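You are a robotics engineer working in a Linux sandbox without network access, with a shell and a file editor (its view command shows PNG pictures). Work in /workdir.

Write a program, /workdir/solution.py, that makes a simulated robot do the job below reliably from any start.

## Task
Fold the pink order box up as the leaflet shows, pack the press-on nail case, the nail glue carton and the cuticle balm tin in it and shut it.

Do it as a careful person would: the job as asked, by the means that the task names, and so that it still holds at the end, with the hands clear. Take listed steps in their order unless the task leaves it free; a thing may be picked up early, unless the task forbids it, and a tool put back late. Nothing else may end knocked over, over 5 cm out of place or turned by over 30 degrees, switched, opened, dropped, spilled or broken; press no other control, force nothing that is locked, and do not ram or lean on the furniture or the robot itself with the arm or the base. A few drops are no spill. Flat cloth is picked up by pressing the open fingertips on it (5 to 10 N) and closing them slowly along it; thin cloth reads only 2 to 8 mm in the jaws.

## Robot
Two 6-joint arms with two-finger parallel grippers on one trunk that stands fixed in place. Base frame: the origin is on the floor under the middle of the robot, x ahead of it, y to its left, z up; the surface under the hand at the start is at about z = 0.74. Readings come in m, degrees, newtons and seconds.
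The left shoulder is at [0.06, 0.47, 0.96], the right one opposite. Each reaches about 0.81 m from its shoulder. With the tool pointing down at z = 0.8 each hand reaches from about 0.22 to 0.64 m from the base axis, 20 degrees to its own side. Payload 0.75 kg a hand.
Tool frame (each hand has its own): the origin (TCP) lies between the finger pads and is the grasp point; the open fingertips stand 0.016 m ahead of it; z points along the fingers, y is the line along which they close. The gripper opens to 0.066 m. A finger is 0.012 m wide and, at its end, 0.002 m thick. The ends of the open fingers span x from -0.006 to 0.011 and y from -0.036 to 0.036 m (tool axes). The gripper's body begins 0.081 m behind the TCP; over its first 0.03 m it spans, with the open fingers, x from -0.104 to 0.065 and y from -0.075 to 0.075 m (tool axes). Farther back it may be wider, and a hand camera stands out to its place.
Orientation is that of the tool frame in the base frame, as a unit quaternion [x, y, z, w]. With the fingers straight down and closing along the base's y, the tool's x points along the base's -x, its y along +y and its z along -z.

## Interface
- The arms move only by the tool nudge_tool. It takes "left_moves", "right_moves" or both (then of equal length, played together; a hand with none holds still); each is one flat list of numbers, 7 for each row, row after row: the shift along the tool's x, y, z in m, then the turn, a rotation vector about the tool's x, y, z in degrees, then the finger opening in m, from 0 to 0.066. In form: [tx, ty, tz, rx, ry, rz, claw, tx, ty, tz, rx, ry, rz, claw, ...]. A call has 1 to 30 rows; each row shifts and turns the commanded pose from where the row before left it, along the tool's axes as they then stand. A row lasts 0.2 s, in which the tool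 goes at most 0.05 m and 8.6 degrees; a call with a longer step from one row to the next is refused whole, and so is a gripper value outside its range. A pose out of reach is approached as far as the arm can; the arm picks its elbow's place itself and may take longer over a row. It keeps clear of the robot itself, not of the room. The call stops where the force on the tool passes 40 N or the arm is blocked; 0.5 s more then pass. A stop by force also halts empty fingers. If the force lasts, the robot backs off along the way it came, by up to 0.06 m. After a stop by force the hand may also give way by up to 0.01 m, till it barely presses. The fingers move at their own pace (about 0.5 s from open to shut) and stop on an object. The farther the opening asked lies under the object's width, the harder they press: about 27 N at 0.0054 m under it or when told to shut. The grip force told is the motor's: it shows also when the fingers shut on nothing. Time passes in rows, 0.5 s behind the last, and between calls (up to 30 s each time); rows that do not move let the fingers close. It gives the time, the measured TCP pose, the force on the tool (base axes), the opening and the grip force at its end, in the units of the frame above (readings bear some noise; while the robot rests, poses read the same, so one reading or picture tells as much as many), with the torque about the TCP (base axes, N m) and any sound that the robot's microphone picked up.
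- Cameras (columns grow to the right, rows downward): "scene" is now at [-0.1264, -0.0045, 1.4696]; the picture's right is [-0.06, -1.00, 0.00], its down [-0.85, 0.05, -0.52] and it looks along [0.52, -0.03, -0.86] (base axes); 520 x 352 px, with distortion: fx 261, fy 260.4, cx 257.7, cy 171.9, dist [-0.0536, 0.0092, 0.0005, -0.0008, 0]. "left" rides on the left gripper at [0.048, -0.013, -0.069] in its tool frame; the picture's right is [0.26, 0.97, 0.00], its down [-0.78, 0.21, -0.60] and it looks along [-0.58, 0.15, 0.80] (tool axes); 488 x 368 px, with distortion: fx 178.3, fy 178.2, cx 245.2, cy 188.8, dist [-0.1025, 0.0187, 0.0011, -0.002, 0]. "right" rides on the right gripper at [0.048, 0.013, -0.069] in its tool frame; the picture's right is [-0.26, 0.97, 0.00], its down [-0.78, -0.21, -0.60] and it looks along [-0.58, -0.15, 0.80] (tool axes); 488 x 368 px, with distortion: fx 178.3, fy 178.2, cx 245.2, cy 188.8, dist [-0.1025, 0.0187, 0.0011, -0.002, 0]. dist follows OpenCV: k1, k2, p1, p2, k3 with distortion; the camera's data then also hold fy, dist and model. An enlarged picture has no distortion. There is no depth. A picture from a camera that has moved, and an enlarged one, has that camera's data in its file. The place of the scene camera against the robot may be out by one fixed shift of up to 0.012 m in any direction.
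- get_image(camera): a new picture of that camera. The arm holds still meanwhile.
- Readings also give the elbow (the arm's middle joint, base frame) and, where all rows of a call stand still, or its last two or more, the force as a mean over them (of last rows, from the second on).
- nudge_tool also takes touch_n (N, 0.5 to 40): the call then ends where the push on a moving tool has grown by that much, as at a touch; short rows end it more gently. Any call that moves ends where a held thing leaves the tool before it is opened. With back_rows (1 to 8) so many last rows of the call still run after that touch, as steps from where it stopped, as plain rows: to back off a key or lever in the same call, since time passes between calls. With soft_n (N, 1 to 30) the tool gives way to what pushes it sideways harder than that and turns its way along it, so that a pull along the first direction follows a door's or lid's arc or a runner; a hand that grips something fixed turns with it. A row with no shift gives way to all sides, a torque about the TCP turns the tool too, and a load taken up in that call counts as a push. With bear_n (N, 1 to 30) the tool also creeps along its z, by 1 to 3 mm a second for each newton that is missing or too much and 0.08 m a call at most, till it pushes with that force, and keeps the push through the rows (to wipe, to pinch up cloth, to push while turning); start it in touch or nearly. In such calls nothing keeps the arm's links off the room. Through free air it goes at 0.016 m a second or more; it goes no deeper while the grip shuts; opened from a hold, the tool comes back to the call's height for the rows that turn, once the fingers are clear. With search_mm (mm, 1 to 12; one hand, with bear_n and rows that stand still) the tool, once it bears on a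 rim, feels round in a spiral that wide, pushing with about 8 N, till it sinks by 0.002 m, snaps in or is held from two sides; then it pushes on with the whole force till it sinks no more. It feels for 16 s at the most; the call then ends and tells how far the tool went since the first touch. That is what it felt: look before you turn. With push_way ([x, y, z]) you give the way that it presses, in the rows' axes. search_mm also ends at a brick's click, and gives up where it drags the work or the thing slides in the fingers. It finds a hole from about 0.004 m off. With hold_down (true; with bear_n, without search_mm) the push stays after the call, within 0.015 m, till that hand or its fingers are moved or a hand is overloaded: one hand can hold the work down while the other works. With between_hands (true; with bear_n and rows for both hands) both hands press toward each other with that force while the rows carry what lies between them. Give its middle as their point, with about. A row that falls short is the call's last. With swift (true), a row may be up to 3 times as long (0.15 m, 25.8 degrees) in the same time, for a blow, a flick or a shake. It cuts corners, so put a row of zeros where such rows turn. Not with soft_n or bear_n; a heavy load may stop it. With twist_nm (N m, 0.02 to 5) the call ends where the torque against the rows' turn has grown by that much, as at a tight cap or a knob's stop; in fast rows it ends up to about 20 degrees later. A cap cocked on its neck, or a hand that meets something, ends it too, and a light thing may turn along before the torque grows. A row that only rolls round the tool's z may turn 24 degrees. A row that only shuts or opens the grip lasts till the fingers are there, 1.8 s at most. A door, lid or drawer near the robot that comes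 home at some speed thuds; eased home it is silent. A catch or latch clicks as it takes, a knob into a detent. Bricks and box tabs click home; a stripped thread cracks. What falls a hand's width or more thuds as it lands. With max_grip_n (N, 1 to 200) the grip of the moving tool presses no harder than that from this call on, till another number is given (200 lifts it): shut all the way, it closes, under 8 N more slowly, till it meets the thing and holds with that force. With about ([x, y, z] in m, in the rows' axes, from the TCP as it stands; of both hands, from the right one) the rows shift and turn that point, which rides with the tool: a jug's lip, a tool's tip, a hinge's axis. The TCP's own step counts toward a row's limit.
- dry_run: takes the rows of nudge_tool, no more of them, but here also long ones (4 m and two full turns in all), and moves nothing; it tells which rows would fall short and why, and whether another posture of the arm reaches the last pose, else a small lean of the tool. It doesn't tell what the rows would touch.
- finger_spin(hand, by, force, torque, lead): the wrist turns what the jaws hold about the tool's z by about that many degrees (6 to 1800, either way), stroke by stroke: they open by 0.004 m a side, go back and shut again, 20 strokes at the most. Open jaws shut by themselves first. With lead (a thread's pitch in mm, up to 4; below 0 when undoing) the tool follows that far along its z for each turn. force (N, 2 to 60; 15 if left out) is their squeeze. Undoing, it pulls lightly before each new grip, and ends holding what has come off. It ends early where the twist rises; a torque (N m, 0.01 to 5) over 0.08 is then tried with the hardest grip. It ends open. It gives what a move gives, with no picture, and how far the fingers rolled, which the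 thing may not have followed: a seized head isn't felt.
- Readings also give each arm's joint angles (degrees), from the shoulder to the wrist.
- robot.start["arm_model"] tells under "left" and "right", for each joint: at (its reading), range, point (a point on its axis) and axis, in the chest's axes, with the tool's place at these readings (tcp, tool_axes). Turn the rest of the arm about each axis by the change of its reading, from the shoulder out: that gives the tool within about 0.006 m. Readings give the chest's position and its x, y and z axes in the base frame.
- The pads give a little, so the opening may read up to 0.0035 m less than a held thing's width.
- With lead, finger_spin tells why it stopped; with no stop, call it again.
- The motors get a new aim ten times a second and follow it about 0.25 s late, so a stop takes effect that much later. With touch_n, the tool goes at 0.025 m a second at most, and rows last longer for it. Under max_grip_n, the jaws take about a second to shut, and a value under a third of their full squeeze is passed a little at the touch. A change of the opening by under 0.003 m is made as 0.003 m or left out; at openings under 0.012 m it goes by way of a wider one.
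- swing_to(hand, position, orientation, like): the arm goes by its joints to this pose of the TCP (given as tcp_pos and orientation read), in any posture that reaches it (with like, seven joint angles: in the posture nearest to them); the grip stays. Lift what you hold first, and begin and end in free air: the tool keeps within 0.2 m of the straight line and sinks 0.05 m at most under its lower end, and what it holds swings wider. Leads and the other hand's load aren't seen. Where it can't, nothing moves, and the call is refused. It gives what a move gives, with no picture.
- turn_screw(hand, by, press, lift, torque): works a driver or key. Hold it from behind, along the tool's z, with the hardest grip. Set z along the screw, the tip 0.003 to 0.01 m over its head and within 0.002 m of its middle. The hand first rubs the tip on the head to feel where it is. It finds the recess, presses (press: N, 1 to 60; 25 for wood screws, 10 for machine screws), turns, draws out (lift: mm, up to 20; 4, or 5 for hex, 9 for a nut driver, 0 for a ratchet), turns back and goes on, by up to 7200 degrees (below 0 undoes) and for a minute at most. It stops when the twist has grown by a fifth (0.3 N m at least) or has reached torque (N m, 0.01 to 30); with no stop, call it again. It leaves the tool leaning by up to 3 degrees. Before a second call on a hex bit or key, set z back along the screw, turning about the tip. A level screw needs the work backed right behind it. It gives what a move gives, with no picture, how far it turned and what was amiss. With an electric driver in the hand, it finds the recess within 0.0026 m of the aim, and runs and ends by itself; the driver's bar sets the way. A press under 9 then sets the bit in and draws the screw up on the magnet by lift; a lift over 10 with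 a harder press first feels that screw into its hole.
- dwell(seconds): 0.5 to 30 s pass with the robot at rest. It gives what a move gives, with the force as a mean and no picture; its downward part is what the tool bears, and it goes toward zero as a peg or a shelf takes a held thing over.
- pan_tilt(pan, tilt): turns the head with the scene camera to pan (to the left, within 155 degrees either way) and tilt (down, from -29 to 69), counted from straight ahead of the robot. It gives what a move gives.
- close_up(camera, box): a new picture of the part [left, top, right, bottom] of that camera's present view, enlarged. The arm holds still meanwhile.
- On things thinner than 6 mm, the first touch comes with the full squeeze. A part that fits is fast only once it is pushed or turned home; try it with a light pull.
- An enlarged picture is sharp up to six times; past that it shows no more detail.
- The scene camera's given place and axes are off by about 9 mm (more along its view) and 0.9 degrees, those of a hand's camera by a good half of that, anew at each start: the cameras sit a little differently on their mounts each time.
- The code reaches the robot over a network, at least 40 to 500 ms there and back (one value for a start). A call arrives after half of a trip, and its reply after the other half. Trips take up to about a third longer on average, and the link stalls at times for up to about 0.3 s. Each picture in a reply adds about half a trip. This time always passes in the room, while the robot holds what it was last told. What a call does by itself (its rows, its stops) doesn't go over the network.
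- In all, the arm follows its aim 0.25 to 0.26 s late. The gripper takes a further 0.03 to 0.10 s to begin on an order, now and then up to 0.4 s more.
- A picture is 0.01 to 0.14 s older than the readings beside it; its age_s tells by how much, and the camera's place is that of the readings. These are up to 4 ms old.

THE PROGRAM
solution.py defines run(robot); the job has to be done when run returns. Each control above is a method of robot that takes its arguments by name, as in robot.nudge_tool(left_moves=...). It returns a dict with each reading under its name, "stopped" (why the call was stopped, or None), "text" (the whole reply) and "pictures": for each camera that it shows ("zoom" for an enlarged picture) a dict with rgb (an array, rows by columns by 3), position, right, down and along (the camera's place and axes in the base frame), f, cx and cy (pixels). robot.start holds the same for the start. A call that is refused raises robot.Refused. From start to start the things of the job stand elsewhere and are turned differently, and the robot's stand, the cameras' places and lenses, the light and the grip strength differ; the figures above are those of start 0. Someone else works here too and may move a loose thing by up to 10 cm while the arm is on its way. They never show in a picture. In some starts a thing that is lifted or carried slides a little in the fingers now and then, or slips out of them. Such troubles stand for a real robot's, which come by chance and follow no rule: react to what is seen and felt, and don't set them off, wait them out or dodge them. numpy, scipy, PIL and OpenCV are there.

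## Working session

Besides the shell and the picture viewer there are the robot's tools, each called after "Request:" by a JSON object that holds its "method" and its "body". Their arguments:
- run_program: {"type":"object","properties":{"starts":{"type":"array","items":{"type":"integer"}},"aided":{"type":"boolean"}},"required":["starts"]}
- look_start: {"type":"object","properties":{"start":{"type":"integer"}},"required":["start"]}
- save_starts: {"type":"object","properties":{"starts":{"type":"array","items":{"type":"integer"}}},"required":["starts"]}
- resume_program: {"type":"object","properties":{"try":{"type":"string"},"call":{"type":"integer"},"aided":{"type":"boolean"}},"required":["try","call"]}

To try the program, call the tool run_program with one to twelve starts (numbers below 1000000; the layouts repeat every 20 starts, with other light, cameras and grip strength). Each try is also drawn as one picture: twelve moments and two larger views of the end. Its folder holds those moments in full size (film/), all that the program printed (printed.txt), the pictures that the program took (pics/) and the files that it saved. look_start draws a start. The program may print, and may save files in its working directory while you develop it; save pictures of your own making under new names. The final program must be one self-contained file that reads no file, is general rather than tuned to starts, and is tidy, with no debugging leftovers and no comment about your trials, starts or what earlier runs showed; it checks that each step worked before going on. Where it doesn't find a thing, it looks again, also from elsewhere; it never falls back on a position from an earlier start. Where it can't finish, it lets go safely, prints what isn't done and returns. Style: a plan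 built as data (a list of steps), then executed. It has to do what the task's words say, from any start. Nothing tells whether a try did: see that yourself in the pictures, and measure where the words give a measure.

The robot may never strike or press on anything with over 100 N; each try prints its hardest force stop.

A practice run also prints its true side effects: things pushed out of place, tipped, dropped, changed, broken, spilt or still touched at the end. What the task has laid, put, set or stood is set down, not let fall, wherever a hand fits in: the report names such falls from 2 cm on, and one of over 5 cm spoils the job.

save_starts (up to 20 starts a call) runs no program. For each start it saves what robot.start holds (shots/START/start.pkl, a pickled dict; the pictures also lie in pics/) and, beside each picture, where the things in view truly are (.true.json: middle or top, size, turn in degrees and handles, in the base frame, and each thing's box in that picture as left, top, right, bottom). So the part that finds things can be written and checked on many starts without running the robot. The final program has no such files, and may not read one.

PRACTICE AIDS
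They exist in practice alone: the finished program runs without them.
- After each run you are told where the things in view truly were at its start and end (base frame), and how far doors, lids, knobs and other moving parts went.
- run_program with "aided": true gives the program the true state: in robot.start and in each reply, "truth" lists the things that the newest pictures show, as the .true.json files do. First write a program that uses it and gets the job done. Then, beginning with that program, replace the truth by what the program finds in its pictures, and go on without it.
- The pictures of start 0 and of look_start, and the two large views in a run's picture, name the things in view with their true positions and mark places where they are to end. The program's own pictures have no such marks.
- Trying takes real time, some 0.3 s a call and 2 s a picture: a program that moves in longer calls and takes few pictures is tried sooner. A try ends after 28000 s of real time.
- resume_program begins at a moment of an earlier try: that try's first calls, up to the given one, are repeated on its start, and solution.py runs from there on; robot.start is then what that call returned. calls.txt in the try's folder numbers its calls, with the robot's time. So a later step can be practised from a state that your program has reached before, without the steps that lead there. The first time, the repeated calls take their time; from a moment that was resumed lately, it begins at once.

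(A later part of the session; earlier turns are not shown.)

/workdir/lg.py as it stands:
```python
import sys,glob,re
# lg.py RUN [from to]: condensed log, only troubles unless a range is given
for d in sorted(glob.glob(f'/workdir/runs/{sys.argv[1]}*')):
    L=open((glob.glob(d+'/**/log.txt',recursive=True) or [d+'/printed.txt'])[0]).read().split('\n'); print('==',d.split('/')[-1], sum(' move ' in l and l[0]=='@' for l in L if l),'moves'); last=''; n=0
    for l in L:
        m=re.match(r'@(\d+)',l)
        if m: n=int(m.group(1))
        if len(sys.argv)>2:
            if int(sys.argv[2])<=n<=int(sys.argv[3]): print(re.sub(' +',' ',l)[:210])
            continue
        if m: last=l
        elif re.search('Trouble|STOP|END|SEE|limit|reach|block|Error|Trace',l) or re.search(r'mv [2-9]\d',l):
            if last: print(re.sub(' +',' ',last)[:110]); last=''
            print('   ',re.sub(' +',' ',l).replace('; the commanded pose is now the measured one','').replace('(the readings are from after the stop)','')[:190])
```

```bash
cd /workdir && cat src/65_tasks.py | sed -n 1,330p
```

```text
# ---------------------------------------------------------------- tasks

PITCHES = (0, 8, -8, 16, -16, 24, -24)
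SPINS = np.array([pose(R=rot_z(spin)) for spin in range(0, 360, 30)])


def holds_on_flat(spots):
    """Frames for shut fingers that press on flat card, as an array [spot and lean, spin]."""
    leans = [(0, 0)] + [(heading, lean) for lean in (14, 24, 32, 39) for heading in range(0, 360, 24)]
    return np.array([pose([*spot, CARD], aim(*lean)) for spot in spots for lean in leans])[:, None] @ SPINS


def holds_on_front_wall():
    """Frames for shut fingers that press on the finished front wall from in front, their tips lying along it."""
    frames = [by_rear_finger(np.array([x, -63.0, 49.0]), aim(heading, lean, spin - heading + 90), 0).frame
              for x in (-30, 0, 30) for lean in (32, 38, 45) for heading in range(30, 151, 15)
              for spin in (-135, -112, -90, -68, -45, 45, 68, 90, 112, 135)]
    return np.reshape(frames, (-1, 10, 4, 4))


class Task:
    """One piece of work. Each of its styles is a tuple of arguments for way and perform, led by a pitch or tilt.

    way lists the key waypoints, from the first in free air to the last. chains names the creases that may change,
    outcome the angles that they should have afterwards, and felt those small ones that the hand can vouch for
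    better than a picture. By the allowance the hands may come nearer than usual to the card and to each other."""

    styles, holds, hold_force, chains, outcome = [(pitch,) for pitch in PITCHES], None, 0.0, (), {}
    among_walls, allowance, hold_share, felt = False, 0.0, 0.5, {}

    def __init__(self, name, job):
        self.name, self.job, self.angles = name, job, dict(job.angles)

    def way(self, *style):
        raise NotImplementedError

    def fetch(self, *style):
        """Waypoints in the robot's axes that come before the way."""
        return []

    def entry(self, *style):
        return self.way(*style)[0]

    def perform(self, hand, *style):
        raise NotImplementedError


class Hinge:
    """A panel that starts out flat, seen in the plane across its crease. The rear finger works on it from outside."""

    STIFFNESS = 4.0  # N mm a degree

    def __init__(self, name, at, heading, length, pitch):
        self.name, self.heading, self.length, self.pitch = name, heading, length, pitch
        self.out, self.at = rot_z(heading)[:, 0], np.array([*at, CARD / 2])

    def along(self, angle):
        return self.out * cos(angle) + UP * sin(angle)

    def resistance(self, angle, lever):
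        return self.STIFFNESS * min(angle, 8.4 + 0.4 * angle) / lever * self.along(angle + 90)

    def beside(self):
        """The finger just above the table, outside the edge."""
        return by_rear_finger(self.at + (self.length + 7) * self.out + 1.2 * UP, jaws(self.heading + 180, 2.4, self.pitch), OPEN)

    def on_edge(self, angle, squeeze):
        point = self.at + (self.length + 0.6) * self.along(angle) - 1.2 * self.along(angle + 90)
        push = self.resistance(angle, self.length) - squeeze * self.along(0.7 * angle)
        return by_rear_finger(point, jaws(self.heading + 180, np.interp(angle, [20, 45], [5, 9]), self.pitch), 58.0, push)

    def behind(self, angle, overlap=10.0):
        """The finger outside the panel, reaching that far below its edge."""
        roll = np.interp(angle, [20, 70], [2.4, 10])
        lean = min(roll + 5.7, 90 - angle)
        edge = self.at + self.length * self.along(angle) - 2 * self.along(angle + 90)
        point = edge - min(overlap, (edge[2] - 1.5) / max(cos(lean), 0.1)) * self.along(90 - lean)
        push = self.resistance(angle, self.length - np.interp(angle, [60, 85], [0, overlap]))
        return by_rear_finger(point, jaws(self.heading + 180, roll, self.pitch), np.interp(angle, [45, 90], [58, 36]),
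                              push - np.interp(angle, [30, 60], [4, 1]) * self.along(angle), {self.name: angle})


def side_hinge(side, pitch, y=0.0):
    return Hinge(side + " side", (SIDES[side] * SIDE_X, y), 90 - 90 * SIDES[side], WALL, pitch)


class LiftEdge(Task):
    """Press on a flat panel's cut edge and raise it by friction, until its crease leaves room for a finger under it.

    The very end of a finger slips easily. So the edge is first taken up a little and let go: it stays a millimetre
    above the table, and then bears on the finger's pad. The hold lies in line with the push, or the box would turn."""

    hold_force, TOP, STEP, SQUEEZE, hard_to_see = 16.0, 45, 7.0, 7.0, True

    def at(self, angle, squeeze, *style):
        """The rear finger on the edge."""
        raise NotImplementedError

    def outward(self, *style):
        return -unit(self.at(0, 0, *style).frame[:3, 1] * [1, 1, 0])

    def way(self, *style):
        out = self.outward(*style)
        beside = aside(self.at(0, 0, *style), 3 * out, opening=OPEN)
        return [aside(beside, 65 * UP), beside, aside(self.at(self.TOP, 0, *style), -16 * out), aside(beside, 75 * UP)]

    @staticmethod
    def touch(hand, flat, out, gap):
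        """Land that far beside the edge and close in on it; tells how far from its expected place it was felt."""
        hand.go(aside(flat, gap * out, opening=OPEN, push=-11 * UP), speed=30, rest=2)
        hand.go(flat._replace(push=-3 * UP), speed=30, rest=2)
        hand.go(flat._replace(push=-3 * UP - 6 * out), speed=30, rest=3)
        return -np.clip(hand.miss(flat) @ out, -5, 5) * out - np.clip(hand.miss(flat)[2], -4, 4) * UP

    @staticmethod
    def loosen(hand, flat, out):
        """Tip the hand about its front finger until the rear one has taken the edge up, and let go gently."""
        low, pivot = hand.rear_tip[2], carry(flat.frame, flat.opening / 2 * Y)
        for roll in steps(2.5, 9, 1):
            tipped = flat._replace(frame=about(pivot - 2 * UP, np.cross(out, UP), roll) @ raised(flat.frame, -2))
            hand.go(tipped._replace(push=-5 * UP - 6 * out), speed=30, rest=1)
            if hand.rear_tip[2] > low + 1.7:
                break
        hand.go(tipped._replace(push=-5 * UP - out), tipped._replace(opening=OPEN, push=-3 * UP), speed=30, rest=2)

    def perform(self, hand, *style):
        out, flat = self.outward(*style), self.at(0, 0, *style)
        hand.go(aside(self.way(*style)[1], 8 * UP), settle=True)
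        flat = aside(flat, self.touch(hand, flat, out, 3))
        self.loosen(hand, flat, out)
        shift = flat.frame[:3, 3] + self.touch(hand, flat, out, 0) - self.at(0, 0, *style).frame[:3, 3]

        def at(angle, squeeze):
            waypoint = self.at(angle, squeeze, *style)
            return aside(waypoint, shift, push=waypoint.push)

        if hand.lift(at, self.TOP, self.STEP, self.SQUEEZE):
            hand.rig.dwell(3)
            hand.go(at(0.8 * self.TOP, 2))
            self.felt = self.outcome if self.hard_to_see else {}
        hand.go(aside(at(0.55 * self.TOP, 0), 4 * out, opening=OPEN))


class LiftSide(LiftEdge):
    def __init__(self, job, side):
        super().__init__(side + " side's edge", job)
        self.side, self.outcome, self.chains = side, {side + " side": 17.0}, [{side + " side": (0, 110)}]
        self.holds = holds_on_flat(np.outer([15, -10, -35, -55], [SIDES[side], 0]))

    def at(self, angle, squeeze, pitch):
        return side_hinge(self.side, pitch).on_edge(angle, squeeze)


class RaiseSide(Task):
    """Push a side well past upright, so that it springs back to upright."""

    styles = [(pitch, y) for pitch in PITCHES for y in (-35, 0, 35)]
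    holds, hold_force = holds_on_flat(grid([-30, 0, 30], [-48, -24, 24, 48])), 17.0

    def __init__(self, job, side):
        super().__init__(side + " side", job)
        self.side, ears = side, (side + " front ear", side + " back ear")
        self.chains = [{self.name: (0, 110), ears[0]: (-50, 10)}, {ears[1]: (-50, 10)}]
        self.outcome = {self.name: 89.0, **dict.fromkeys(ears, -16.0)}
        self.first = self.angles[self.name] if self.angles[self.name] > 42 else min(self.angles[self.name], 17)
        self.top = job.overfold(self.name, 150, 90, 160)

    def way(self, *style):
        hinge = side_hinge(self.side, *style)
        start = hinge.beside() if self.first < 42 else aside(hinge.behind(self.first - 16), NONE)
        sweep = [hinge.behind(angle) for angle in np.linspace(max(self.first, 40), self.top, 4)]
        return [aside(start, 65 * UP), start, *sweep, aside(hinge.behind(72), 55 * UP, angles=self.outcome)]

    def perform(self, hand, *style):
        hinge = side_hinge(self.side, *style)
        hand.go(self.way(*style)[1], settle=True)
        hand.follow([hinge.behind(angle) for angle in steps(self.first, self.top, 10)])
        self.job.overfolded[self.name] = self.top
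        hand.rig.dwell(30)
        hand.go(*(aside(hinge.behind(angle), NONE, opening=36.0) for angle in steps(self.top - 10, 72, 10)))


class Twist(Task):
    """Pinch a small panel, turn it well past square, and bring it back to square."""

    def __init__(self, name, job, point, top, wait, posture):
        super().__init__(name, job)
        self.point, self.wait, self.posture = point, wait, posture
        self.top = 90 if self.angles[name] > 90 else job.overfold(name, top, 91, 166)
        self.outcome = {name: 90.0, **posture}

    def heading(self, tilt):
        raise NotImplementedError

    def at(self, angle, tilt, opening=0.0, back=0.0):
        return pinch({**self.angles, **self.posture, self.name: angle}, self.name, self.point, self.heading(tilt), opening, back)

    def start(self, tilt, back=0.0):
        return pinch(self.angles, self.name, self.point, self.heading(tilt), 28.0, back)

    def way(self, tilt):
        turn = [self.at(angle, tilt) for angle in np.linspace(self.angles[self.name], self.top, 7)]
        return [self.start(tilt, 45), *turn, self.at(90, tilt, 20.0, 45)]

    def perform(self, hand, tilt):
        hand.go(self.start(tilt, 20), settle=True)
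        hand.go(self.start(tilt), rest=1)
        hand.take(0.8, 7)
        hand.go(*(self.at(angle, tilt) for angle in steps(self.angles[self.name], self.top, 5.5)), rest=1)
        hand.keep(0.5)
        self.job.overfolded[self.name] = self.top
        hand.rig.dwell(self.wait)
        hand.go(*(self.at(angle, tilt) for angle in steps(self.top, 90, 5.5)), rest=1)
        hand.rig.grip(hand.arm, 20)


class TurnEar(Twist):
    styles = [(0,)]
    holds, hold_force = holds_on_flat(np.vstack([grid([-50, 0, 50], [-145, -35, 35, 150]), [(0, -95), (0, 95)]])), 12.0

    def __init__(self, job, side, end):
        self.sign, wall = SIDES[side], side + " side"
        point = (self.sign * (SIDE_X + 33), (EAR_Y + 40) * (1 if end == "back" else -1))
        super().__init__(f"{side} {end} ear", job, point, 157, 10, {wall: min(job.angles[wall], 89.0)})
        self.chains = [{wall: (75, 100), self.name: (-50, 125)}]

    def heading(self, tilt):
        return 90 + 90 * self.sign


class TurnWing(Twist):
    styles, allowance = [(27,), (33,)], 15.0
    holds, hold_force = holds_on_flat(grid([-40, 0, 40], [-25, 0, 20])), 12.0

    def __init__(self, job, side):
        self.sign = SIDES[side]
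        super().__init__(side + " wing", job, (self.sign * (WING_X + 31), 206), 153, 30, {})
        self.chains = [LID_CHAIN, {self.name: (-20, 125)}]

    def heading(self, tilt):
        return -90 - self.sign * tilt


LID_CHAIN = {"back": (-3, 95), "lid": (-3, 100)}


def front_rows(rows, pitch):
    """Waypoints from rows of the rear fingertip's y and z, the roll, the opening and the push along y and z."""
    return [by_rear_finger(np.array([0, y, z]), jaws(90, roll, pitch), opening, np.array([0, *(push or (0, 0))], float))
            for y, z, roll, opening, *push in rows]


class LiftFront(LiftEdge):
    holds, TOP, STEP, SQUEEZE = holds_on_flat(grid([-10, 0, 10], [-10, 10, 30])), 38, 3.5, 6.0
    chains, outcome = [{"front": (0, 70), "top": (0, 70)}], {"front": 9.0, "top": 5.0, "inner": 3.0}

    def at(self, angle, squeeze, pitch):
        return Hinge("front", (0, -WALL_Y), -90, -WALL_Y - INNER_EDGE_Y, pitch).on_edge(angle, squeeze)


class RaiseFront(Task):
    """Push the front wall up from under the inner wall's edge, and go on to crease the wall top.

    Of its two creases only the weaker would give, so the finger works close beside the one that is wanted."""

    holds, hold_force, ROLL, LEVER = holds_on_flat(grid([-20, 0, 20], [0, 20, 34])), 17.0, 30.0, 9.0
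    chains, outcome = [{"front": (10, 92), "top": (0, 100)}], {"front": 51.0, "top": 60.0, "inner": 3.0}

    def under(self, front, pitch, load=1.0):
        shape = {"front": front, "top": self.angles["top"] + 4 * load, "inner": self.angles["inner"] + 3 * load}
        slope, edge = sum(shape.values()), on_panel(shape, "inner", 0, INNER_EDGE_Y - 0.5, 0)
        lean, room = min(self.ROLL + 5.7, 90 - slope), on_panel(self.angles, "inner", 0, INNER_EDGE_Y, 0)[2] - 2.5
        overlap = np.interp(slope, [58, 85], [min(room / cos(self.ROLL + 5.7), 30), INNER_Y - INNER_EDGE_Y - self.LEVER])
        point, arm = edge + overlap * np.array([0, sin(lean), -cos(lean)]), edge - [0, -WALL_Y, CARD / 2]
        return by_rear_finger(point, jaws(90, self.ROLL, pitch), 60.0, 1.6 * load * unit(np.cross(arm, X)), shape)

    def over(self, top, pitch):
        shape = {"front": 90.5, "top": top, "inner": self.angles["inner"] + 8}
        _, inward, normal = panel_poses(shape)["inner"][:3, :3].T
        push = np.interp(top - self.angles["top"], [4, 16], [0.25, 1]) * (8 * normal - 2 * inward)
        return by_rear_finger(on_panel(shape, "inner", 0, INNER_Y - self.LEVER, -0.5), jaws(90, self.ROLL, pitch), 60.0, push, shape)

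    def way(self, pitch):
        start = aside(self.under(self.angles["front"], pitch, 0), [0, -10, 1], angles={})
        rise = [self.under(front, pitch) for front in np.linspace(self.angles["front"], 90, 4)[1:]]
        return [aside(start, [0, -16, 60]), start, *rise, self.over(100, pitch), aside(self.over(20, pitch), [0, -45, 45], angles=self.outcome)]

    def perform(self, hand, pitch):
        first = self.angles["front"]
        hand.go(aside(self.way(pitch)[1], -10 * Y), self.way(pitch)[1], settle=True)
        hand.follow([self.under(first, pitch, 0), *(self.under(front, pitch) for front in steps(first + 4, 86, 7))], most=5)
        hand.rig.settle(hand.arm)
        hand.follow([self.over(top, pitch) for top in steps(self.angles["top"] + 4, 110, 12)], most=6)
        hand.rig.dwell(20)
        hand.go(*(aside(self.over(top, pitch), NONE) for top in (80, 55)), aside(self.over(20, pitch), [0, -20, 10]), speed=40)


class BuildFront(Task):
    """Raise the front wall, roll the inner wall over the ears, pinch it at its foot and press its tabs home."""

    ROLL = [(-68.1, 43, 43, 43, 5, -1), (-68.1, 32, 32, 42, 5, -4), (-68.1, 27, 19, 42, 5, -5), (-68.1, 24, 8, 40, 5, -5),
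            (-68.1, 20, 2, 34, 3, -4), (-68.1, 14.5, 0, 26, 2, -4)]
    DIVE = [(-68.1, 9, 0, 28, 2, -7), (-68.1, 4, 0, 31, 2, -7)]

    holds, hold_force, allowance = holds_on_flat(grid([-20, 0, 20], [20, 27, 34])), 15.0, 6.0
    chains = [{"front": (0, 92), "top": (35, 100), "inner": (0, 110)}]
    outcome = {"front": 89.5, "top": 92.0, "inner": 87.0, **{name: 90.0 for name in CREASES if "side" in name or "front ear" in name}}

    def rise(self, pitch):
        """From free air until the front wall is up, with the front finger above the inner wall's edge."""
        turn = np.linspace(min(self.angles["front"], 80) - 22, 90, 7)
        rows = [(*on_panel({"front": front}, "front", 0, -108, 0)[1:], np.interp(front, [30, 70], [32, 43]), OPEN,
                 *np.interp(front, [50, 90], [0, 5]) * np.array([sin(front), cos(front) - 0.15])) for front in turn]
        return front_rows([(rows[0][0] - 10, z, 32, OPEN) for z in (85, 50)] + rows, pitch)

    def way(self, pitch):
        roll = front_rows(self.ROLL[::3] + self.DIVE[1:], pitch)
        return [*self.rise(pitch)[::2], *roll, aside(roll[-1], 80 * UP, angles=self.outcome)]

    def perform(self, hand, pitch):
        rise = self.rise(pitch)
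        hand.go(*rise[:3], settle=True)
        hand.go(*rise[3:], speed=40, rest=2)
        hand.go(*front_rows(self.ROLL[:1], pitch), rest=2)
        hand.go(*front_rows(self.ROLL[1:], pitch), speed=30)
        self.press(hand, pitch, self.pinch_foot(hand, pitch))
        if hand.rig.clicks:
            self.chains = []

    def pinch_foot(self, hand, pitch):
```

```bash
cd /workdir && cat src/65_tasks.py | sed -n 331,610p; cat src/60_hands.py
```

```text
        """Bring the tabs over their slots; tells where the wall's outer face was felt."""
        for _ in range(4):
            hand.go(*front_rows(self.DIVE, pitch), speed=30, rest=2)
            hand.go(*front_rows([(-68.1, 4, 0, opening, 0, -2) for opening in (26, 21, 17, 13)], pitch), speed=12, rest=2)
            hand.rig.grip(hand.arm, 0, max_grip_n=16)
            if hand.rig.grip(hand.arm, 0, max_grip_n=200) < 10:
                face = hand.rear_tip[1]
                hand.go(*front_rows([(face - 1, 5, 0, 18)], pitch), rest=5)
                if hand.arm.squeeze < 2:
                    return face
        raise Trouble("the inner wall did not stay down")

    @staticmethod
    def press(hand, pitch, face):
        hand.go(*front_rows([(face - 5, 12, 0, 20), (face - 5, 68, 0, 20)], pitch))
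        for inward in (5.5, 7.5):
            on_top = front_rows([(face + inward, 50, 0, 0)], pitch)[0]
            hand.go(aside(on_top, 16 * UP), rest=3)
            hand.go(aside(on_top, 9 * UP), settle=True)
            for force in (5, 11, 17):
                hand.go(on_top._replace(push=-force * UP), speed=30, rest=3)
            hand.go(on_top, aside(on_top, 20 * UP))
            if hand.rig.clicks:
                break


def lid_shape(turn, rest):
    """How back wall, lid and flap share a turn of the flap's edge, starting from their angles at rest."""
    shares = {"back": 0.535, "lid": 0.385, "flap": 0.08}
    first = sum(rest[name] for name in shares)
    return {name: share * turn + np.clip(1 - (turn - first) / 70, 0, 1) * (rest[name] - share * first) for name, share in shares.items()}


class LiftLid(LiftEdge):
    styles, TOP, STEP, SQUEEZE = [(pitch, x) for pitch in PITCHES for x in (-35, 0, 35)], 44, 4.0, 4.5
    holds, outcome = holds_on_flat(grid([-15, 15], [-20, 10, 40])), {"back": 2.0, "lid": 7.0}
    chains, hard_to_see = [LID_CHAIN, {"flap": (-5, 30)}], False

    def at(self, turn, squeeze, pitch, x):
        shape = lid_shape(turn, dict.fromkeys(self.angles, 0.0))
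        edge = on_panel(shape, "flap", x, EDGE_Y + 0.6, 0.3)
        chord = unit(edge - [x, WALL_Y, CARD / 2])
        return by_rear_finger(edge, jaws(-90, 5, pitch), 58.0, min(0.02 * turn, 0.5) * np.cross(X, chord) - squeeze * chord, shape)


class RaiseLid(Task):
    """Push the lid over the box from under the flap's edge, until it stays up by itself."""

    styles = LiftLid.styles
    holds, hold_force = holds_on_front_wall(), 9.0
    chains, outcome, TOP = LiftLid.chains, {"back": 26.0, "lid": 26.0, "flap": 1.0}, 126

    def at(self, turn, pitch, x):
        shape = lid_shape(turn, self.angles)
        edge = on_panel(shape, "flap", x, EDGE_Y + 0.6, 0.3)
        chord, roll = unit(edge - [x, WALL_Y, CARD / 2]), np.interp(turn, [15, 70], [26, 2.4])
        lean = min(roll + 5.7, 90 - turn)
        point = edge - min(24, (edge[2] - 2.5) / max(cos(lean), 0.1)) * np.array([0, sin(lean), cos(lean)])
        push = np.interp(turn, [0, 140], [0.3, 1.3]) * np.cross(X, chord) - np.interp(turn, [60, 80], [1.2, 0]) * chord
        return by_rear_finger(point, jaws(-90, roll, pitch), 62.0, push, shape)

    def way(self, *style):
        first = sum(self.angles[name] for name in self.outcome)
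        sweep = [self.at(turn, *style) for turn in np.linspace(first, self.TOP, 6)]
        return [aside(sweep[0], [0, 25, 60]), aside(sweep[0], [0, 14, 2]), *sweep[1:],
                aside(self.at(42, *style), [0, 24, 55], angles=self.outcome)]

    def perform(self, hand, *style):
        first = sum(self.angles[name] for name in self.outcome)
        hand.go(self.way(*style)[1], settle=True)
        hand.go(self.at(first, *style), speed=30, rest=1)
        hand.go(*(self.at(turn, *style) for turn in steps(first, self.TOP, 4)))
        hand.rig.dwell(20)
        hand.go(*(aside(self.at(turn, *style), NONE) for turn in steps(self.TOP - 8, 42, 9)), aside(self.at(42, *style), 20 * Y), speed=90)


class StandLid(Task):
    """Pinch the flap, pull the lid's crease straight and draw the back wall upright.

    Only if the back wall leads will the wings pass over the ears when the lid is shut."""

    styles, chains, outcome = LiftLid.styles, LiftLid.chains, {"back": 44.0, "lid": 17.0}
    holds, hold_force, PULL = holds_on_flat(grid([-40, 0, 40], [5, 25, 42])), 15.0, 5.0

    def course(self):
        """The stages, each with the angles of back wall, lid and flap and the seconds to stay there."""
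        flap = self.angles["flap"]
        return [(self.angles["back"], 8, flap, 8), (86, 17, flap, 25), (46, 14, flap, 1)]

    def at(self, shape, pull, pitch, x, opening=0.0, back=0.0):
        angles = {**self.angles, **dict(zip(("back", "lid", "flap"), shape))}
        grip = pinch(angles, "flap", (x, FLAP_Y + 22), pitch - 90, opening, back)
        return grip._replace(push=pull * panel_poses(angles)["lid"][:3, 1])

    def stages(self, step, *style):
        shapes = np.array([[self.angles[name] for name in ("back", "lid", "flap")]] + [stage[:3] for stage in self.course()])
        return [[self.at(first + t * (last - first), self.PULL, *style) for t in steps(0, 1, step)[1:]] for first, last in zip(shapes, shapes[1:])]

    def way(self, *style):
        first, last = [self.angles[name] for name in ("back", "lid", "flap")], self.course()[-1]
        return [self.at(first, 0, *style, 30.0, 50), self.at(first, 0, *style, 30.0), *sum(self.stages(0.34, *style), []),
                self.at(last, 0, *style, 30.0, 45)]

    def perform(self, hand, *style):
        hand.go(self.way(*style)[1], settle=True)
        hand.take(0.8, 7)
        for waypoints, (*_, wait) in zip(self.stages(0.2, *style), self.course()):
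            hand.go(*waypoints, rest=1)
            hand.keep(0.5)
            hand.rig.dwell(wait)
        hand.go(aside(waypoints[-1], NONE), rest=1)
        hand.rig.grip(hand.arm, 30)


class BendFlap(StandLid):
    """Crease the flap only so far that it will spring against the front wall and keep the lid shut."""

    chains, outcome, PULL = [LID_CHAIN, {"flap": (-5, 110)}], {"back": 38.0, "lid": 15.0, "flap": 56.0}, 4.0

    def course(self):
        wanted = self.outcome["flap"]
        return [(32, 8, 105, 3) if self.angles["flap"] < wanted - 6 else (36, 8, wanted - 4, 8), (42, 12, wanted, 1)]


class Pack(Task):
    """Take an article by its long sides and set it down in its place on the floor of the box."""

    among_walls, GRIP, CARRY_Z = True, 8.0, 66.0

    def __init__(self, job, article):
        super().__init__(article.name, job)
        self.article, self.found = article, job.found[article.name]
        turns = range(0, 180, 30) if article.length == article.width else [0]
        self.styles = [(pitch, turn, end) for pitch in (0, 12, -12, 22, -22, 30, -30) for turn in turns for end in (0, 180)]

    def grasp(self, place, floor, pitch, play):
        R = jaws(place[2] + 90, 0, pitch)
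        return Waypoint(pose([*place[:2], floor + 4 + 5 * abs(sin(pitch))] + 4 * R[:, 2] * [1, 1, 0], R), min(OPEN, self.article.width + play))

    def fetch(self, pitch, turn, end):
        play = 12 if self.job.contains(self.found.place) else 22
        grasp = self.grasp(self.found.place + [0, 0, turn], TABLE_Z + self.found.floor, pitch, play)
        return [aside(grasp, (self.CARRY_Z - self.found.floor) * UP), grasp]

    def way(self, pitch, turn, end):
        entry, put = (self.grasp(np.add(place, [0, 0, end]), CARD, pitch, 8) for place in (self.article.entry, self.article.slot))
        return [aside(entry, self.CARRY_Z * UP), aside(entry, 8 * UP), put, aside(put, self.CARRY_Z * UP)]

    def pick_up(self, *style):
        return [w._replace(frame=inverse(self.job.box) @ w.frame) for w in self.fetch(*style)]

    def entry(self, *style):
        return self.pick_up(*style)[0]

    @staticmethod
    def descend(hand, waypoint, tolerance):
        hand.go(waypoint, speed=40, rest=2)
        if hand.miss(waypoint)[2] < -tolerance:
            raise Trouble("something is in the way")

    def bring(self, hand, above, low, put):
        """Up from where the hand is, over, and down until the article stands."""
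        here, least = inverse(self.job.box) @ hand.arm.target @ inverse(FLIPS[hand.flip]), hand.arm.gap - 5
        hand.go(Waypoint(raised(here, above.frame[2, 3] - here[2, 3]), 0.0), speed=80)
        hand.keep(least)
        hand.hop(above._replace(opening=0.0), grid([-0.5, 0.5], [-0.5, 0.5], [1]) * [self.article.length, self.article.width, 22])
        hand.rig.settle(hand.arm)
        hand.keep(least)
        self.descend(hand, low._replace(opening=0.0), 7)
        hand.go(aside(put, 6 * UP, opening=0.0), speed=20, settle=True)
        hand.keep(least)
        self.descend(hand, aside(put, -1 * UP, opening=0.0, push=-1.5 * UP), 10)
        hand.go(aside(put, -1 * UP), rest=4)
        hand.rig.grip(hand.arm, put.opening, max_grip_n=200)

    def perform(self, hand, *style):
        over, grasp = self.pick_up(*style)
        now = self.job.locate(self.article, hidden=True)
        if now.score > 0.45 and np.linalg.norm(now.place[:2] - self.found.place[:2]) > 6:
            raise Trouble("it has been moved")
        hand.go(aside(grasp, 22 * UP), settle=True)
        self.descend(hand, grasp, 6)
        hand.rig.settle(hand.arm)
        hand.take(12, self.article.width + 6, self.GRIP)
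        try:
            self.bring(hand, *self.way(*style)[:3])
        except Trouble:
            if hand.arm.gap > 12:
                self.bring(hand, over, aside(grasp, 8 * UP), grasp)
            raise


class ShutLid(Task):
    """Push the lid over with the rear finger, bend the flap in with the front one, and ease the lid home."""

    TUCK = [(149, 58), (151, 66), (152, 75), (153, 85), (154, 95), (155, 105), (157, 110), (159, 112), (162, 112), (165.5, 111)]
    LOWER = [(167, -8, 0.5), (169, 0, 0.5), (172, 6, 0.5), (175, 10, 0.5)]
    styles, allowance = [(pitch, x) for pitch in PITCHES[:5] for x in (-25, 0, 25)], 8.0
    holds, hold_force, hold_share = RaiseLid.holds, 13.0, 0.1
    chains, outcome = [LID_CHAIN, {"flap": (-20, 110)}], {"back": 89.0, "lid": 90.0, "flap": 89.0}

    @staticmethod
    def shape(turn, flap):
        back = np.interp(turn, [0, 110, 130, 145, 180], [0, 70, 82, 87, 88])
        return {"back": back, "lid": turn - back, "flap": flap}

    def over(self, turn, pitch, x):
        """The front finger rises early, to pass over the flap's edge."""
        shape, roll = self.shape(turn, self.angles["flap"]), np.interp(turn, [20, 40, 70, 92, 124, 138, 147], [30, 14, 2.4, 2.4, 26, 30, 22])
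        lean = min(roll + 5.7, 90 - turn)
        edge = on_panel(shape, "lid", x, FLAP_Y + 0.5, -0.5)
        point = edge - min(np.interp(turn, [124, 144], [24, 50]), edge[2] - 3) * np.array([0, sin(lean), cos(lean)])
        return by_rear_finger(point, jaws(-90, roll, pitch), OPEN, np.interp(turn, [60, 140], [0, 1]) * panel_poses(shape)["lid"][:3, 2], shape)

    def tuck(self, turn, flap, pitch, x):
        shape = self.shape(turn, flap)
        on_lid = on_panel(shape, "lid", x, FLAP_Y - 49.5, -0.5)
        span = on_panel(shape, "flap", x, FLAP_Y + 27, -0.5) - on_lid
        R = jaws(-90, heading_of([-span[1], span[2]]), pitch)
        return by_rear_finger(on_lid, R, min(OPEN, np.linalg.norm(span) - 1.2), 0.074 * max(flap - 58, 0) * Y, shape)

    def lower(self, turn, roll, force, pitch, x):
        shape = self.shape(turn, 95)
        return by_rear_finger(on_panel(shape, "lid", x, FLAP_Y - 49.5, -0.5), jaws(-90, roll, pitch), 60.0, -force * UP, shape)

    def way(self, *style):
        first = min(self.angles["back"] + self.angles["lid"], 120)
        start, end = self.over(first, *style), self.lower(180, 10, 0, *style)
        rise = [self.over(turn, *style) for turn in np.linspace(first, 147, 8)[1:]]
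        return [aside(start, [0, 20, 70], angles={}), aside(start, 16 * Y, angles={}), *rise,
                *(self.tuck(*row, *style) for row in self.TUCK[::3]), end, aside(end, 45 * UP)]

    @staticmethod
    def ease(hand, waypoints, each):
        for first in range(0, len(waypoints), each):
            *_, last = part = waypoints[first:first + each]
            hand.go(*part, speed=40, rest=1)
            if hand.miss(last) @ panel_poses(last.angles)["lid"][:3, 2] > 9:
                raise Trouble("it jams")

    def press_home(self, hand, turn, *style):
        for force in steps(-0.5, 7, 0.75):
            home = self.lower(turn, 10, force, *style)
            self.ease(hand, [home], 1)
            if hand.miss(home)[2] > -0.8:
                break
        hand.rig.dwell(30)

    def perform(self, hand, *style):
        first = min(self.angles["back"] + self.angles["lid"], 120)
        hand.go(self.way(*style)[1], settle=True)
        self.ease(hand, [self.over(turn, *style) for turn in steps(first, 147, 4)], 3)
        tucks = [self.tuck(*row, *style) for row in self.TUCK]
        self.ease(hand, tucks, 2)
        hand.go(aside(tucks[-1], -3 * Y, opening=tucks[-1].opening + 6, push=-UP), speed=30)
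        self.ease(hand, [self.lower(*row, *style) for row in self.LOWER], 1)
        self.press_home(hand, 179, *style)


class PressLid(ShutLid):
    """Press down a lid that stands ajar with its flap inside."""

    holds = None

    def way(self, *style):
        end = self.lower(180, 10, 0, *style)
        return [aside(end, 70 * UP, angles={}), end, aside(end, 45 * UP)]

    def perform(self, hand, *style):
        first = self.angles["back"] + self.angles["lid"]
        hand.go(self.lower(first - 8, 10, 0, *style), settle=True)
        self.ease(hand, [self.lower(turn, 10, 0.5, *style) for turn in steps(first - 4, 176, 4)], 1)
        self.press_home(hand, 180 + min(self.job.attempts[self.name], 2), *style)
# ---------------------------------------------------------------- a hand at work

# A waypoint's frame lies between the ends of the fingers and is given in the box's axes, as is its push.
# angles holds the creases that are bent meanwhile. A hand can take each frame in two ways, half a turn apart.
Waypoint = namedtuple("Waypoint", "frame opening push angles", defaults=(NONE, {}))
FLIPS = np.array([pose(-TIP), pose(R=rot_z(180)) @ pose(-TIP)])


def jaws(heading, roll=0.0, pitch=0.0):
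    """Fingers down, closing along the heading; roll lifts the front finger, which is the one on the heading's side."""
    return rot_z(heading) @ rot_y(-roll) @ rot_x(pitch) @ np.array([[0, 1, 0], [1, 0, 0], [0, 0, -1.0]])


def by_rear_finger(point, R, opening, push=NONE, angles=None):
    """The waypoint that puts the lowest corner of the rear fingertip at the point."""
    corner = [-np.clip(100 * R[2, 0], -5, 5), -opening / 2 - 0.6, 0]
    return Waypoint(pose(point - R @ corner, R), opening, push, angles or {})


def pinch(angles, name, point, heading, opening=0.0, back=0.0):
    """A pinch on a panel. The point and the way the fingers point are given as on the flat blank."""
    fingers = rot_z(heading)[:, 0]
    frame = pose(np.r_[point, CARD / 2][:3] - back * fingers, np.stack([np.cross(UP, fingers), UP, fingers], 1))
    return Waypoint(panel_poses(angles)[name] @ frame, opening, NONE, angles)


def aside(waypoint, shift, **changes):
    """The waypoint shifted, with no push."""
    return waypoint._replace(frame=pose(shift) @ waypoint.frame, **{"push": NONE, **changes})


class Hand:
    """An arm at work on the box. The arm that holds the box meanwhile takes up a share of its sideways push."""

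    def __init__(self, job, arm, flip=0, holder=None, share=0.0):
        self.job, self.rig, self.arm, self.flip, self.holder, self.share = job, job.rig, arm, flip, holder, share

    def tool(self, waypoint):
        return self.job.box @ waypoint.frame @ FLIPS[self.flip]

    @property
    def rear_tip(self):
        return carry(inverse(self.job.box) @ self.arm.tool @ inverse(FLIPS[self.flip]), -self.arm.gap / 2 * Y)

    def miss(self, waypoint):
        """From the rear fingertip to where it should be."""
        return carry(waypoint.frame, -waypoint.opening / 2 * Y) - self.rear_tip

    def hop(self, waypoint, load=()):
        self.job.hop(self.arm, self.tool(waypoint), waypoint.opening, load)

    def go(self, *waypoints, speed=60.0, rest=0, settle=False):
        axes, holder = self.job.box[:3, :3], self.holder
        track = self.rig.track(self.arm, [(self.tool(w), w.opening, axes @ w.push) for w in waypoints], speed)
        tracks = {self.arm: track}
        if holder:
            tracks[holder] = [(holder.goal, 0.0, np.r_[-self.share * push[:2], holder.push[2]]) for _, _, push in track]
        self.rig.play(tracks, rest)
        if settle:
            self.rig.settle(self.arm)

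    def hold(self, waypoint, force):
        """Press down there, but not so that the force as it is read comes near the robot's limit."""
        self.go(waypoint._replace(push=-force * UP), speed=30, rest=3)
        if self.arm.load > 26:
            self.go(waypoint._replace(push=-max(force + 26 - self.arm.load, force / 2) * UP), speed=30)

    def follow(self, waypoints, most=12.0):
        """Along the waypoints against a load: the push is raised until the fingertip keeps up."""
        extra = 0.0
        self.go(waypoints[0], speed=30, rest=1)
        for before, waypoint in zip(waypoints, waypoints[1:]):
            way = unit(self.miss(waypoint) - self.miss(before))
            for _ in range(4):
                self.go(waypoint._replace(push=waypoint.push + extra * way), speed=30)
                miss = self.miss(waypoint)
                if np.linalg.norm(miss) > 20:
                    raise Trouble(f"the {self.arm.name} finger slipped or stuck")
                extra = np.clip(extra + 0.7 * (miss @ way) / self.arm.give(self.job.box[:3, :3] @ way), -4, most)
                if miss @ way < (1 if waypoint is waypoints[-1] else 4):
                    break

    def lift(self, at, top, step, squeeze):
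        """Raise an edge by friction along the waypoints at(angle, squeeze); tells whether it is still on the finger.

        The aim stays just ahead of the fingertip, and the force on the jaws shows how hard the edge is really pressed."""
        angles = steps(0, top, 1)
        heights = [self.miss(at(angle, 0))[2] + self.rear_tip[2] for angle in angles]
        angle, press, extra = 0.0, squeeze, 0.0
        for count in range(10 + int(2 * top / step)):
            felt = 2 * self.arm.squeeze
            if angle > top - 2 or (felt < 0.7 and count > 1):
                return felt > 2
            press = np.clip(press + 0.5 * (squeeze - felt), 0, squeeze + 4)
            ahead = at(min(angle + step * np.interp(count, [0, 2], [0, 1]), top), press)
            way = unit(self.miss(at(angle + step, 0)) - self.miss(at(angle, 0)))
            self.go(ahead._replace(push=ahead.push + extra * way), speed=30)
            extra = np.clip(extra + 0.6 * (self.miss(ahead) @ way) / self.arm.give(self.job.box[:3, :3] @ way), -4, 14)
            angle = np.interp(self.rear_tip[2], heights, angles)
        raise Trouble(f"the {self.arm.name} finger stuck")

    def take(self, thinnest, thickest, force=200):
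        """Shut the fingers on something of about that thickness."""
        if not thinnest < self.rig.grip(self.arm, 0, max_grip_n=force) < thickest:
            raise Trouble(f"the {self.arm.name} hand closed to {self.arm.gap:.1f} mm")

    def keep(self, thinnest):
        if self.arm.gap < thinnest:
            raise Trouble(f"it slipped out of the {self.arm.name} hand")
```

```bash
cd /workdir && python3 lg.py 112_start71 940 1030 | cut -c1-260; echo ------; python3 lg.py 112_start70 490 620 | cut -c1-260
```

```text
== 112_start71 8 moves
@976 t2165 move R [ 342. -121. -163.] > [ 366. -121. -161.] > [ 390. -121. -159.] cpu 2
@976 t2207 press-on nail case: R(-30, 0, 0)1 m6 cpu 4
Trouble with the press-on nail case: it has been moved.
@1009 t2225 press-on nail case: R(0, 0, 0)0 m16 cpu 0
Trouble with the press-on nail case: something is in the way.
@1026 t2249 move R [ 390. -120. -158.] > [ 390. -128. -156.] > [ 390. -136. -154.] cpu 9
@1026 t2295 lid: R(16, -25)0 m12 hold [ 32. -59. 52.] lean 45 cpu 10
 see 1092 [0.86] mv 3 back 88 lid 95 flap 89
END 1092 pics 142 t 2410.7

------
== 112_start70 4 moves
@495 t1148 move R [ 374. -156. -133.] > [ 350. -124. -147.] > [ 326. -92. -161.] cpu 3
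@495 t1190 inner wall: L(-8,)1 m7 hold [ 0. 34. 3.] lean 39 cpu 5
 # 531 ['stopped in row 2 (left hand): the force on the tool passed its limit at 40 N (the readings are from after the stop); the commanded pose is now the measured one']
Trouble with the inner wall: a move was stopped: stopped in row 2 (left hand): the force on the tool passed its limit at 40 N (the readings are from after the stop); the commanded pose is now the measured one.
 see 542 [0.8] mv 8 front 53 top 70 inner 18
@542 t1255 inner wall: L(-8,)1 m10 hold [20. 34. 3.] lean 39 cpu 1
 # 559 ['stopped in row 12 (left hand): the held thing left the tool; the commanded pose is now the measured one']
 see 594 [0.9] mv 4 front 77 top 56 inner 58
@594 t1358 inner wall: L(-8,)1 m9 hold [ 0. 34. 3.] lean 39 cpu 1
 # 614 ['stopped in row 8 (left hand): the held thing left the tool; the commanded pose is now the measured one']
 # 627 ['heard: click, click']
 see 638 [0.91] mv 6 
```

```bash
cd /workdir && cat lg.py; ls runs/112_start71/ | head -30; grep -n "" runs/112_start71/log.txt | tail -32 | cut -c1-220; sed -n 972,1027p runs/112_start71/calls.txt | cut -c1-150
```

```text
import sys,glob,re
# lg.py RUN [from to]: condensed log, only troubles unless a range is given
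for d in sorted(glob.glob(f'/workdir/runs/{sys.argv[1]}*')):
    L=open((glob.glob(d+'/**/log.txt',recursive=True) or [d+'/printed.txt'])[0]).read().split('\n'); print('==',d.split('/')[-1], sum(' move ' in l and l[0]=='@' for l in L if l),'moves'); last=''; n=0
    for l in L:
        m=re.match(r'@(\d+)',l)
        if m: n=int(m.group(1))
        if len(sys.argv)>2:
            if int(sys.argv[2])<=n<=int(sys.argv[3]): print(re.sub(' +',' ',l)[:210])
            continue
        if m: last=l
        elif re.search('Trouble|STOP|END|SEE|limit|reach|block|Error|Trace',l) or re.search(r'mv [2-9]\d',l):
            if last: print(re.sub(' +',' ',last)[:110]); last=''
            print('   ',re.sub(' +',' ',l).replace('; the commanded pose is now the measured one','').replace('(the readings are from after the stop)','')[:190])
calls.txt
ck_1009.pkl
ck_1026.pkl
ck_103.pkl
ck_1092.pkl
ck_142.pkl
ck_182.pkl
ck_228.pkl
ck_272.pkl
ck_303.pkl
ck_332.pkl
ck_383.pkl
ck_409.pkl
ck_454.pkl
ck_505.pkl
ck_558.pkl
ck_58.pkl
ck_622.pkl
ck_659.pkl
ck_705.pkl
ck_730.pkl
ck_777.pkl
ck_816.pkl
ck_848.pkl
ck_888.pkl
ck_924.pkl
ck_976.pkl
film
film.png
log.txt
36:  see 622 [0.79] mv 5 front 77 top 92 inner 87
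37:@622 t1380 inner wall: L(-8,)1 m8 hold [20. 34.  3.] lean 39 cpu 1
38:   # 634 ['stopped in row 12 (left hand): the held thing left the tool; the commanded pose is now the measured one']
39:   # 638 ['stopped in row 8 (left hand): the held thing left the tool; the commanded pose is now the measured one']
40:   # 648 ['heard: click, click']
41:  see 659 [0.93] mv 8 
42:@659 t1457 lid's edge: R(0, 35)0 m16 hold [ 15. -20.   3.] lean 14 cpu 1
43:  see 705 [0.95] mv 3 back -2 lid 11 flap 0
44:@705 t1532 open lid: R(0, 35)0 m22 hold [ -0. -59.  51.] lean 32 cpu 1
45:  see 730 [0.91] mv 0 back 29 lid 18 flap 2
46:@730 t1612 move R [ 348.  -96. -164.] > [ 332. -120. -162.] > [ 316. -144. -160.] cpu 4
47:@730 t1652 left wing: R(27,)1 m12 hold [0. 0. 3.] lean 32 cpu 6
48:  see 777 [0.75] mv 6 back 35 lid 14 lw 89
49:@777 t1748 move R [ 317. -150. -161.] > [ 317. -150. -155.] > [ 317. -150. -149.] cpu 3
50:@777 t1781 right wing: R(27,)0 m16 hold [-40.   0.   3.] lean 32 cpu 5
51:  see 816 [0.83] mv 2 back 34 lid 14 rw 89
52:@816 t1870 flap: R(0, -35)0 m10 hold [-40.   5.   3.] lean 32 cpu 3
53:  see 847 [0.9] mv 3 back 34 lid 18 flap 54
54:@848 t1943 press-on nail case: R(-30, 0, 0)0 m5 cpu 2
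55:@888 t2008 nail glue carton: R(-30, 0, 0)1 m2 cpu 2
56:@924 t2071 move R [ 322. -153. -150.] > [ 330. -137. -156.] > [ 338. -121. -162.] cpu 6
57:@924 t2114 cuticle balm tin: L(22, 90, 180)1 m22 cpu 8
58:  pnc [ 260. -149.  108.] in box [86.5  2.5] fl 0.0 sc 0.43
59:@976 t2165 move R [ 342. -121. -163.] > [ 366. -121. -161.] > [ 390. -121. -159.] cpu 2
60:@976 t2207 press-on nail case: R(-30, 0, 0)1 m6 cpu 4
61:Trouble with the press-on nail case: it has been moved.
62:@1009 t2225 press-on nail case: R(0, 0, 0)0 m16 cpu 0
63:Trouble with the press-on nail case: something is in the way.
64:@1026 t2249 move R [ 390. -120. -158.] > [ 390. -128. -156.] > [ 390. -136. -154.] cpu 9
65:@1026 t2295 lid: R(16, -25)0 m12 hold [ 32. -59.  52.] lean 45 cpu 10
66:  see 1092 [0.86] mv 3 back 88 lid 95 flap 89
67:END 1092 pics 142 t 2410.7
972 2165.3 s swing_to
973 2165.4 s close_up
974 2166.3 s close_up
975 2166.7 s get_image
976 2167.0 s close_up
977 2167.5 s get_image
978 2176.5 s nudge_tool
979 2176.6 s close_up
980 2178.8 s nudge_tool
981 2179.8 s nudge_tool
982 2180.8 s nudge_tool
983 2181.8 s nudge_tool
984 2182.8 s nudge_tool
985 2184.1 s nudge_tool
986 2185.9 s nudge_tool
987 2188.9 s nudge_tool
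988 2189.7 s nudge_tool
989 2190.7 s nudge_tool
990 2191.7 s nudge_tool
991 2192.7 s nudge_tool
992 2193.7 s nudge_tool
993 2196.8 s nudge_tool
994 2198.4 s nudge_tool
995 2205.1 s nudge_tool
996 2206.5 s nudge_tool
997 2207.3 s swing_to
998 2207.4 s close_up
999 2214.0 s nudge_tool
1000 2214.1 s close_up
1001 2215.0 s close_up
1002 2215.4 s get_image
1003 2215.7 s close_up
1004 2217.6 s nudge_tool
1005 2219.4 s nudge_tool
1006 2224.4 s nudge_tool
1007 2225.3 s swing_to
1008 2225.4 s close_up
1009 2226.3 s close_up
1010 2233.3 s nudge_tool
1011 2233.4 s close_up
1012 2234.3 s close_up
1013 2236.1 s nudge_tool
1014 2237.7 s nudge_tool
1015 2239.7 s nudge_tool
1016 2241.5 s nudge_tool
1017 2248.2 s nudge_tool
1018 2249.0 s swing_to
1019 2249.1 s close_up
1020 2250.0 s close_up
1021 2250.4 s close_up
1022 2250.8 s get_image
1023 2251.1 s close_up
1024 2251.5 s close_up
1025 2251.7 s get_image
1026 2251.8 s close_up
1027 2252.4 s get_image
```

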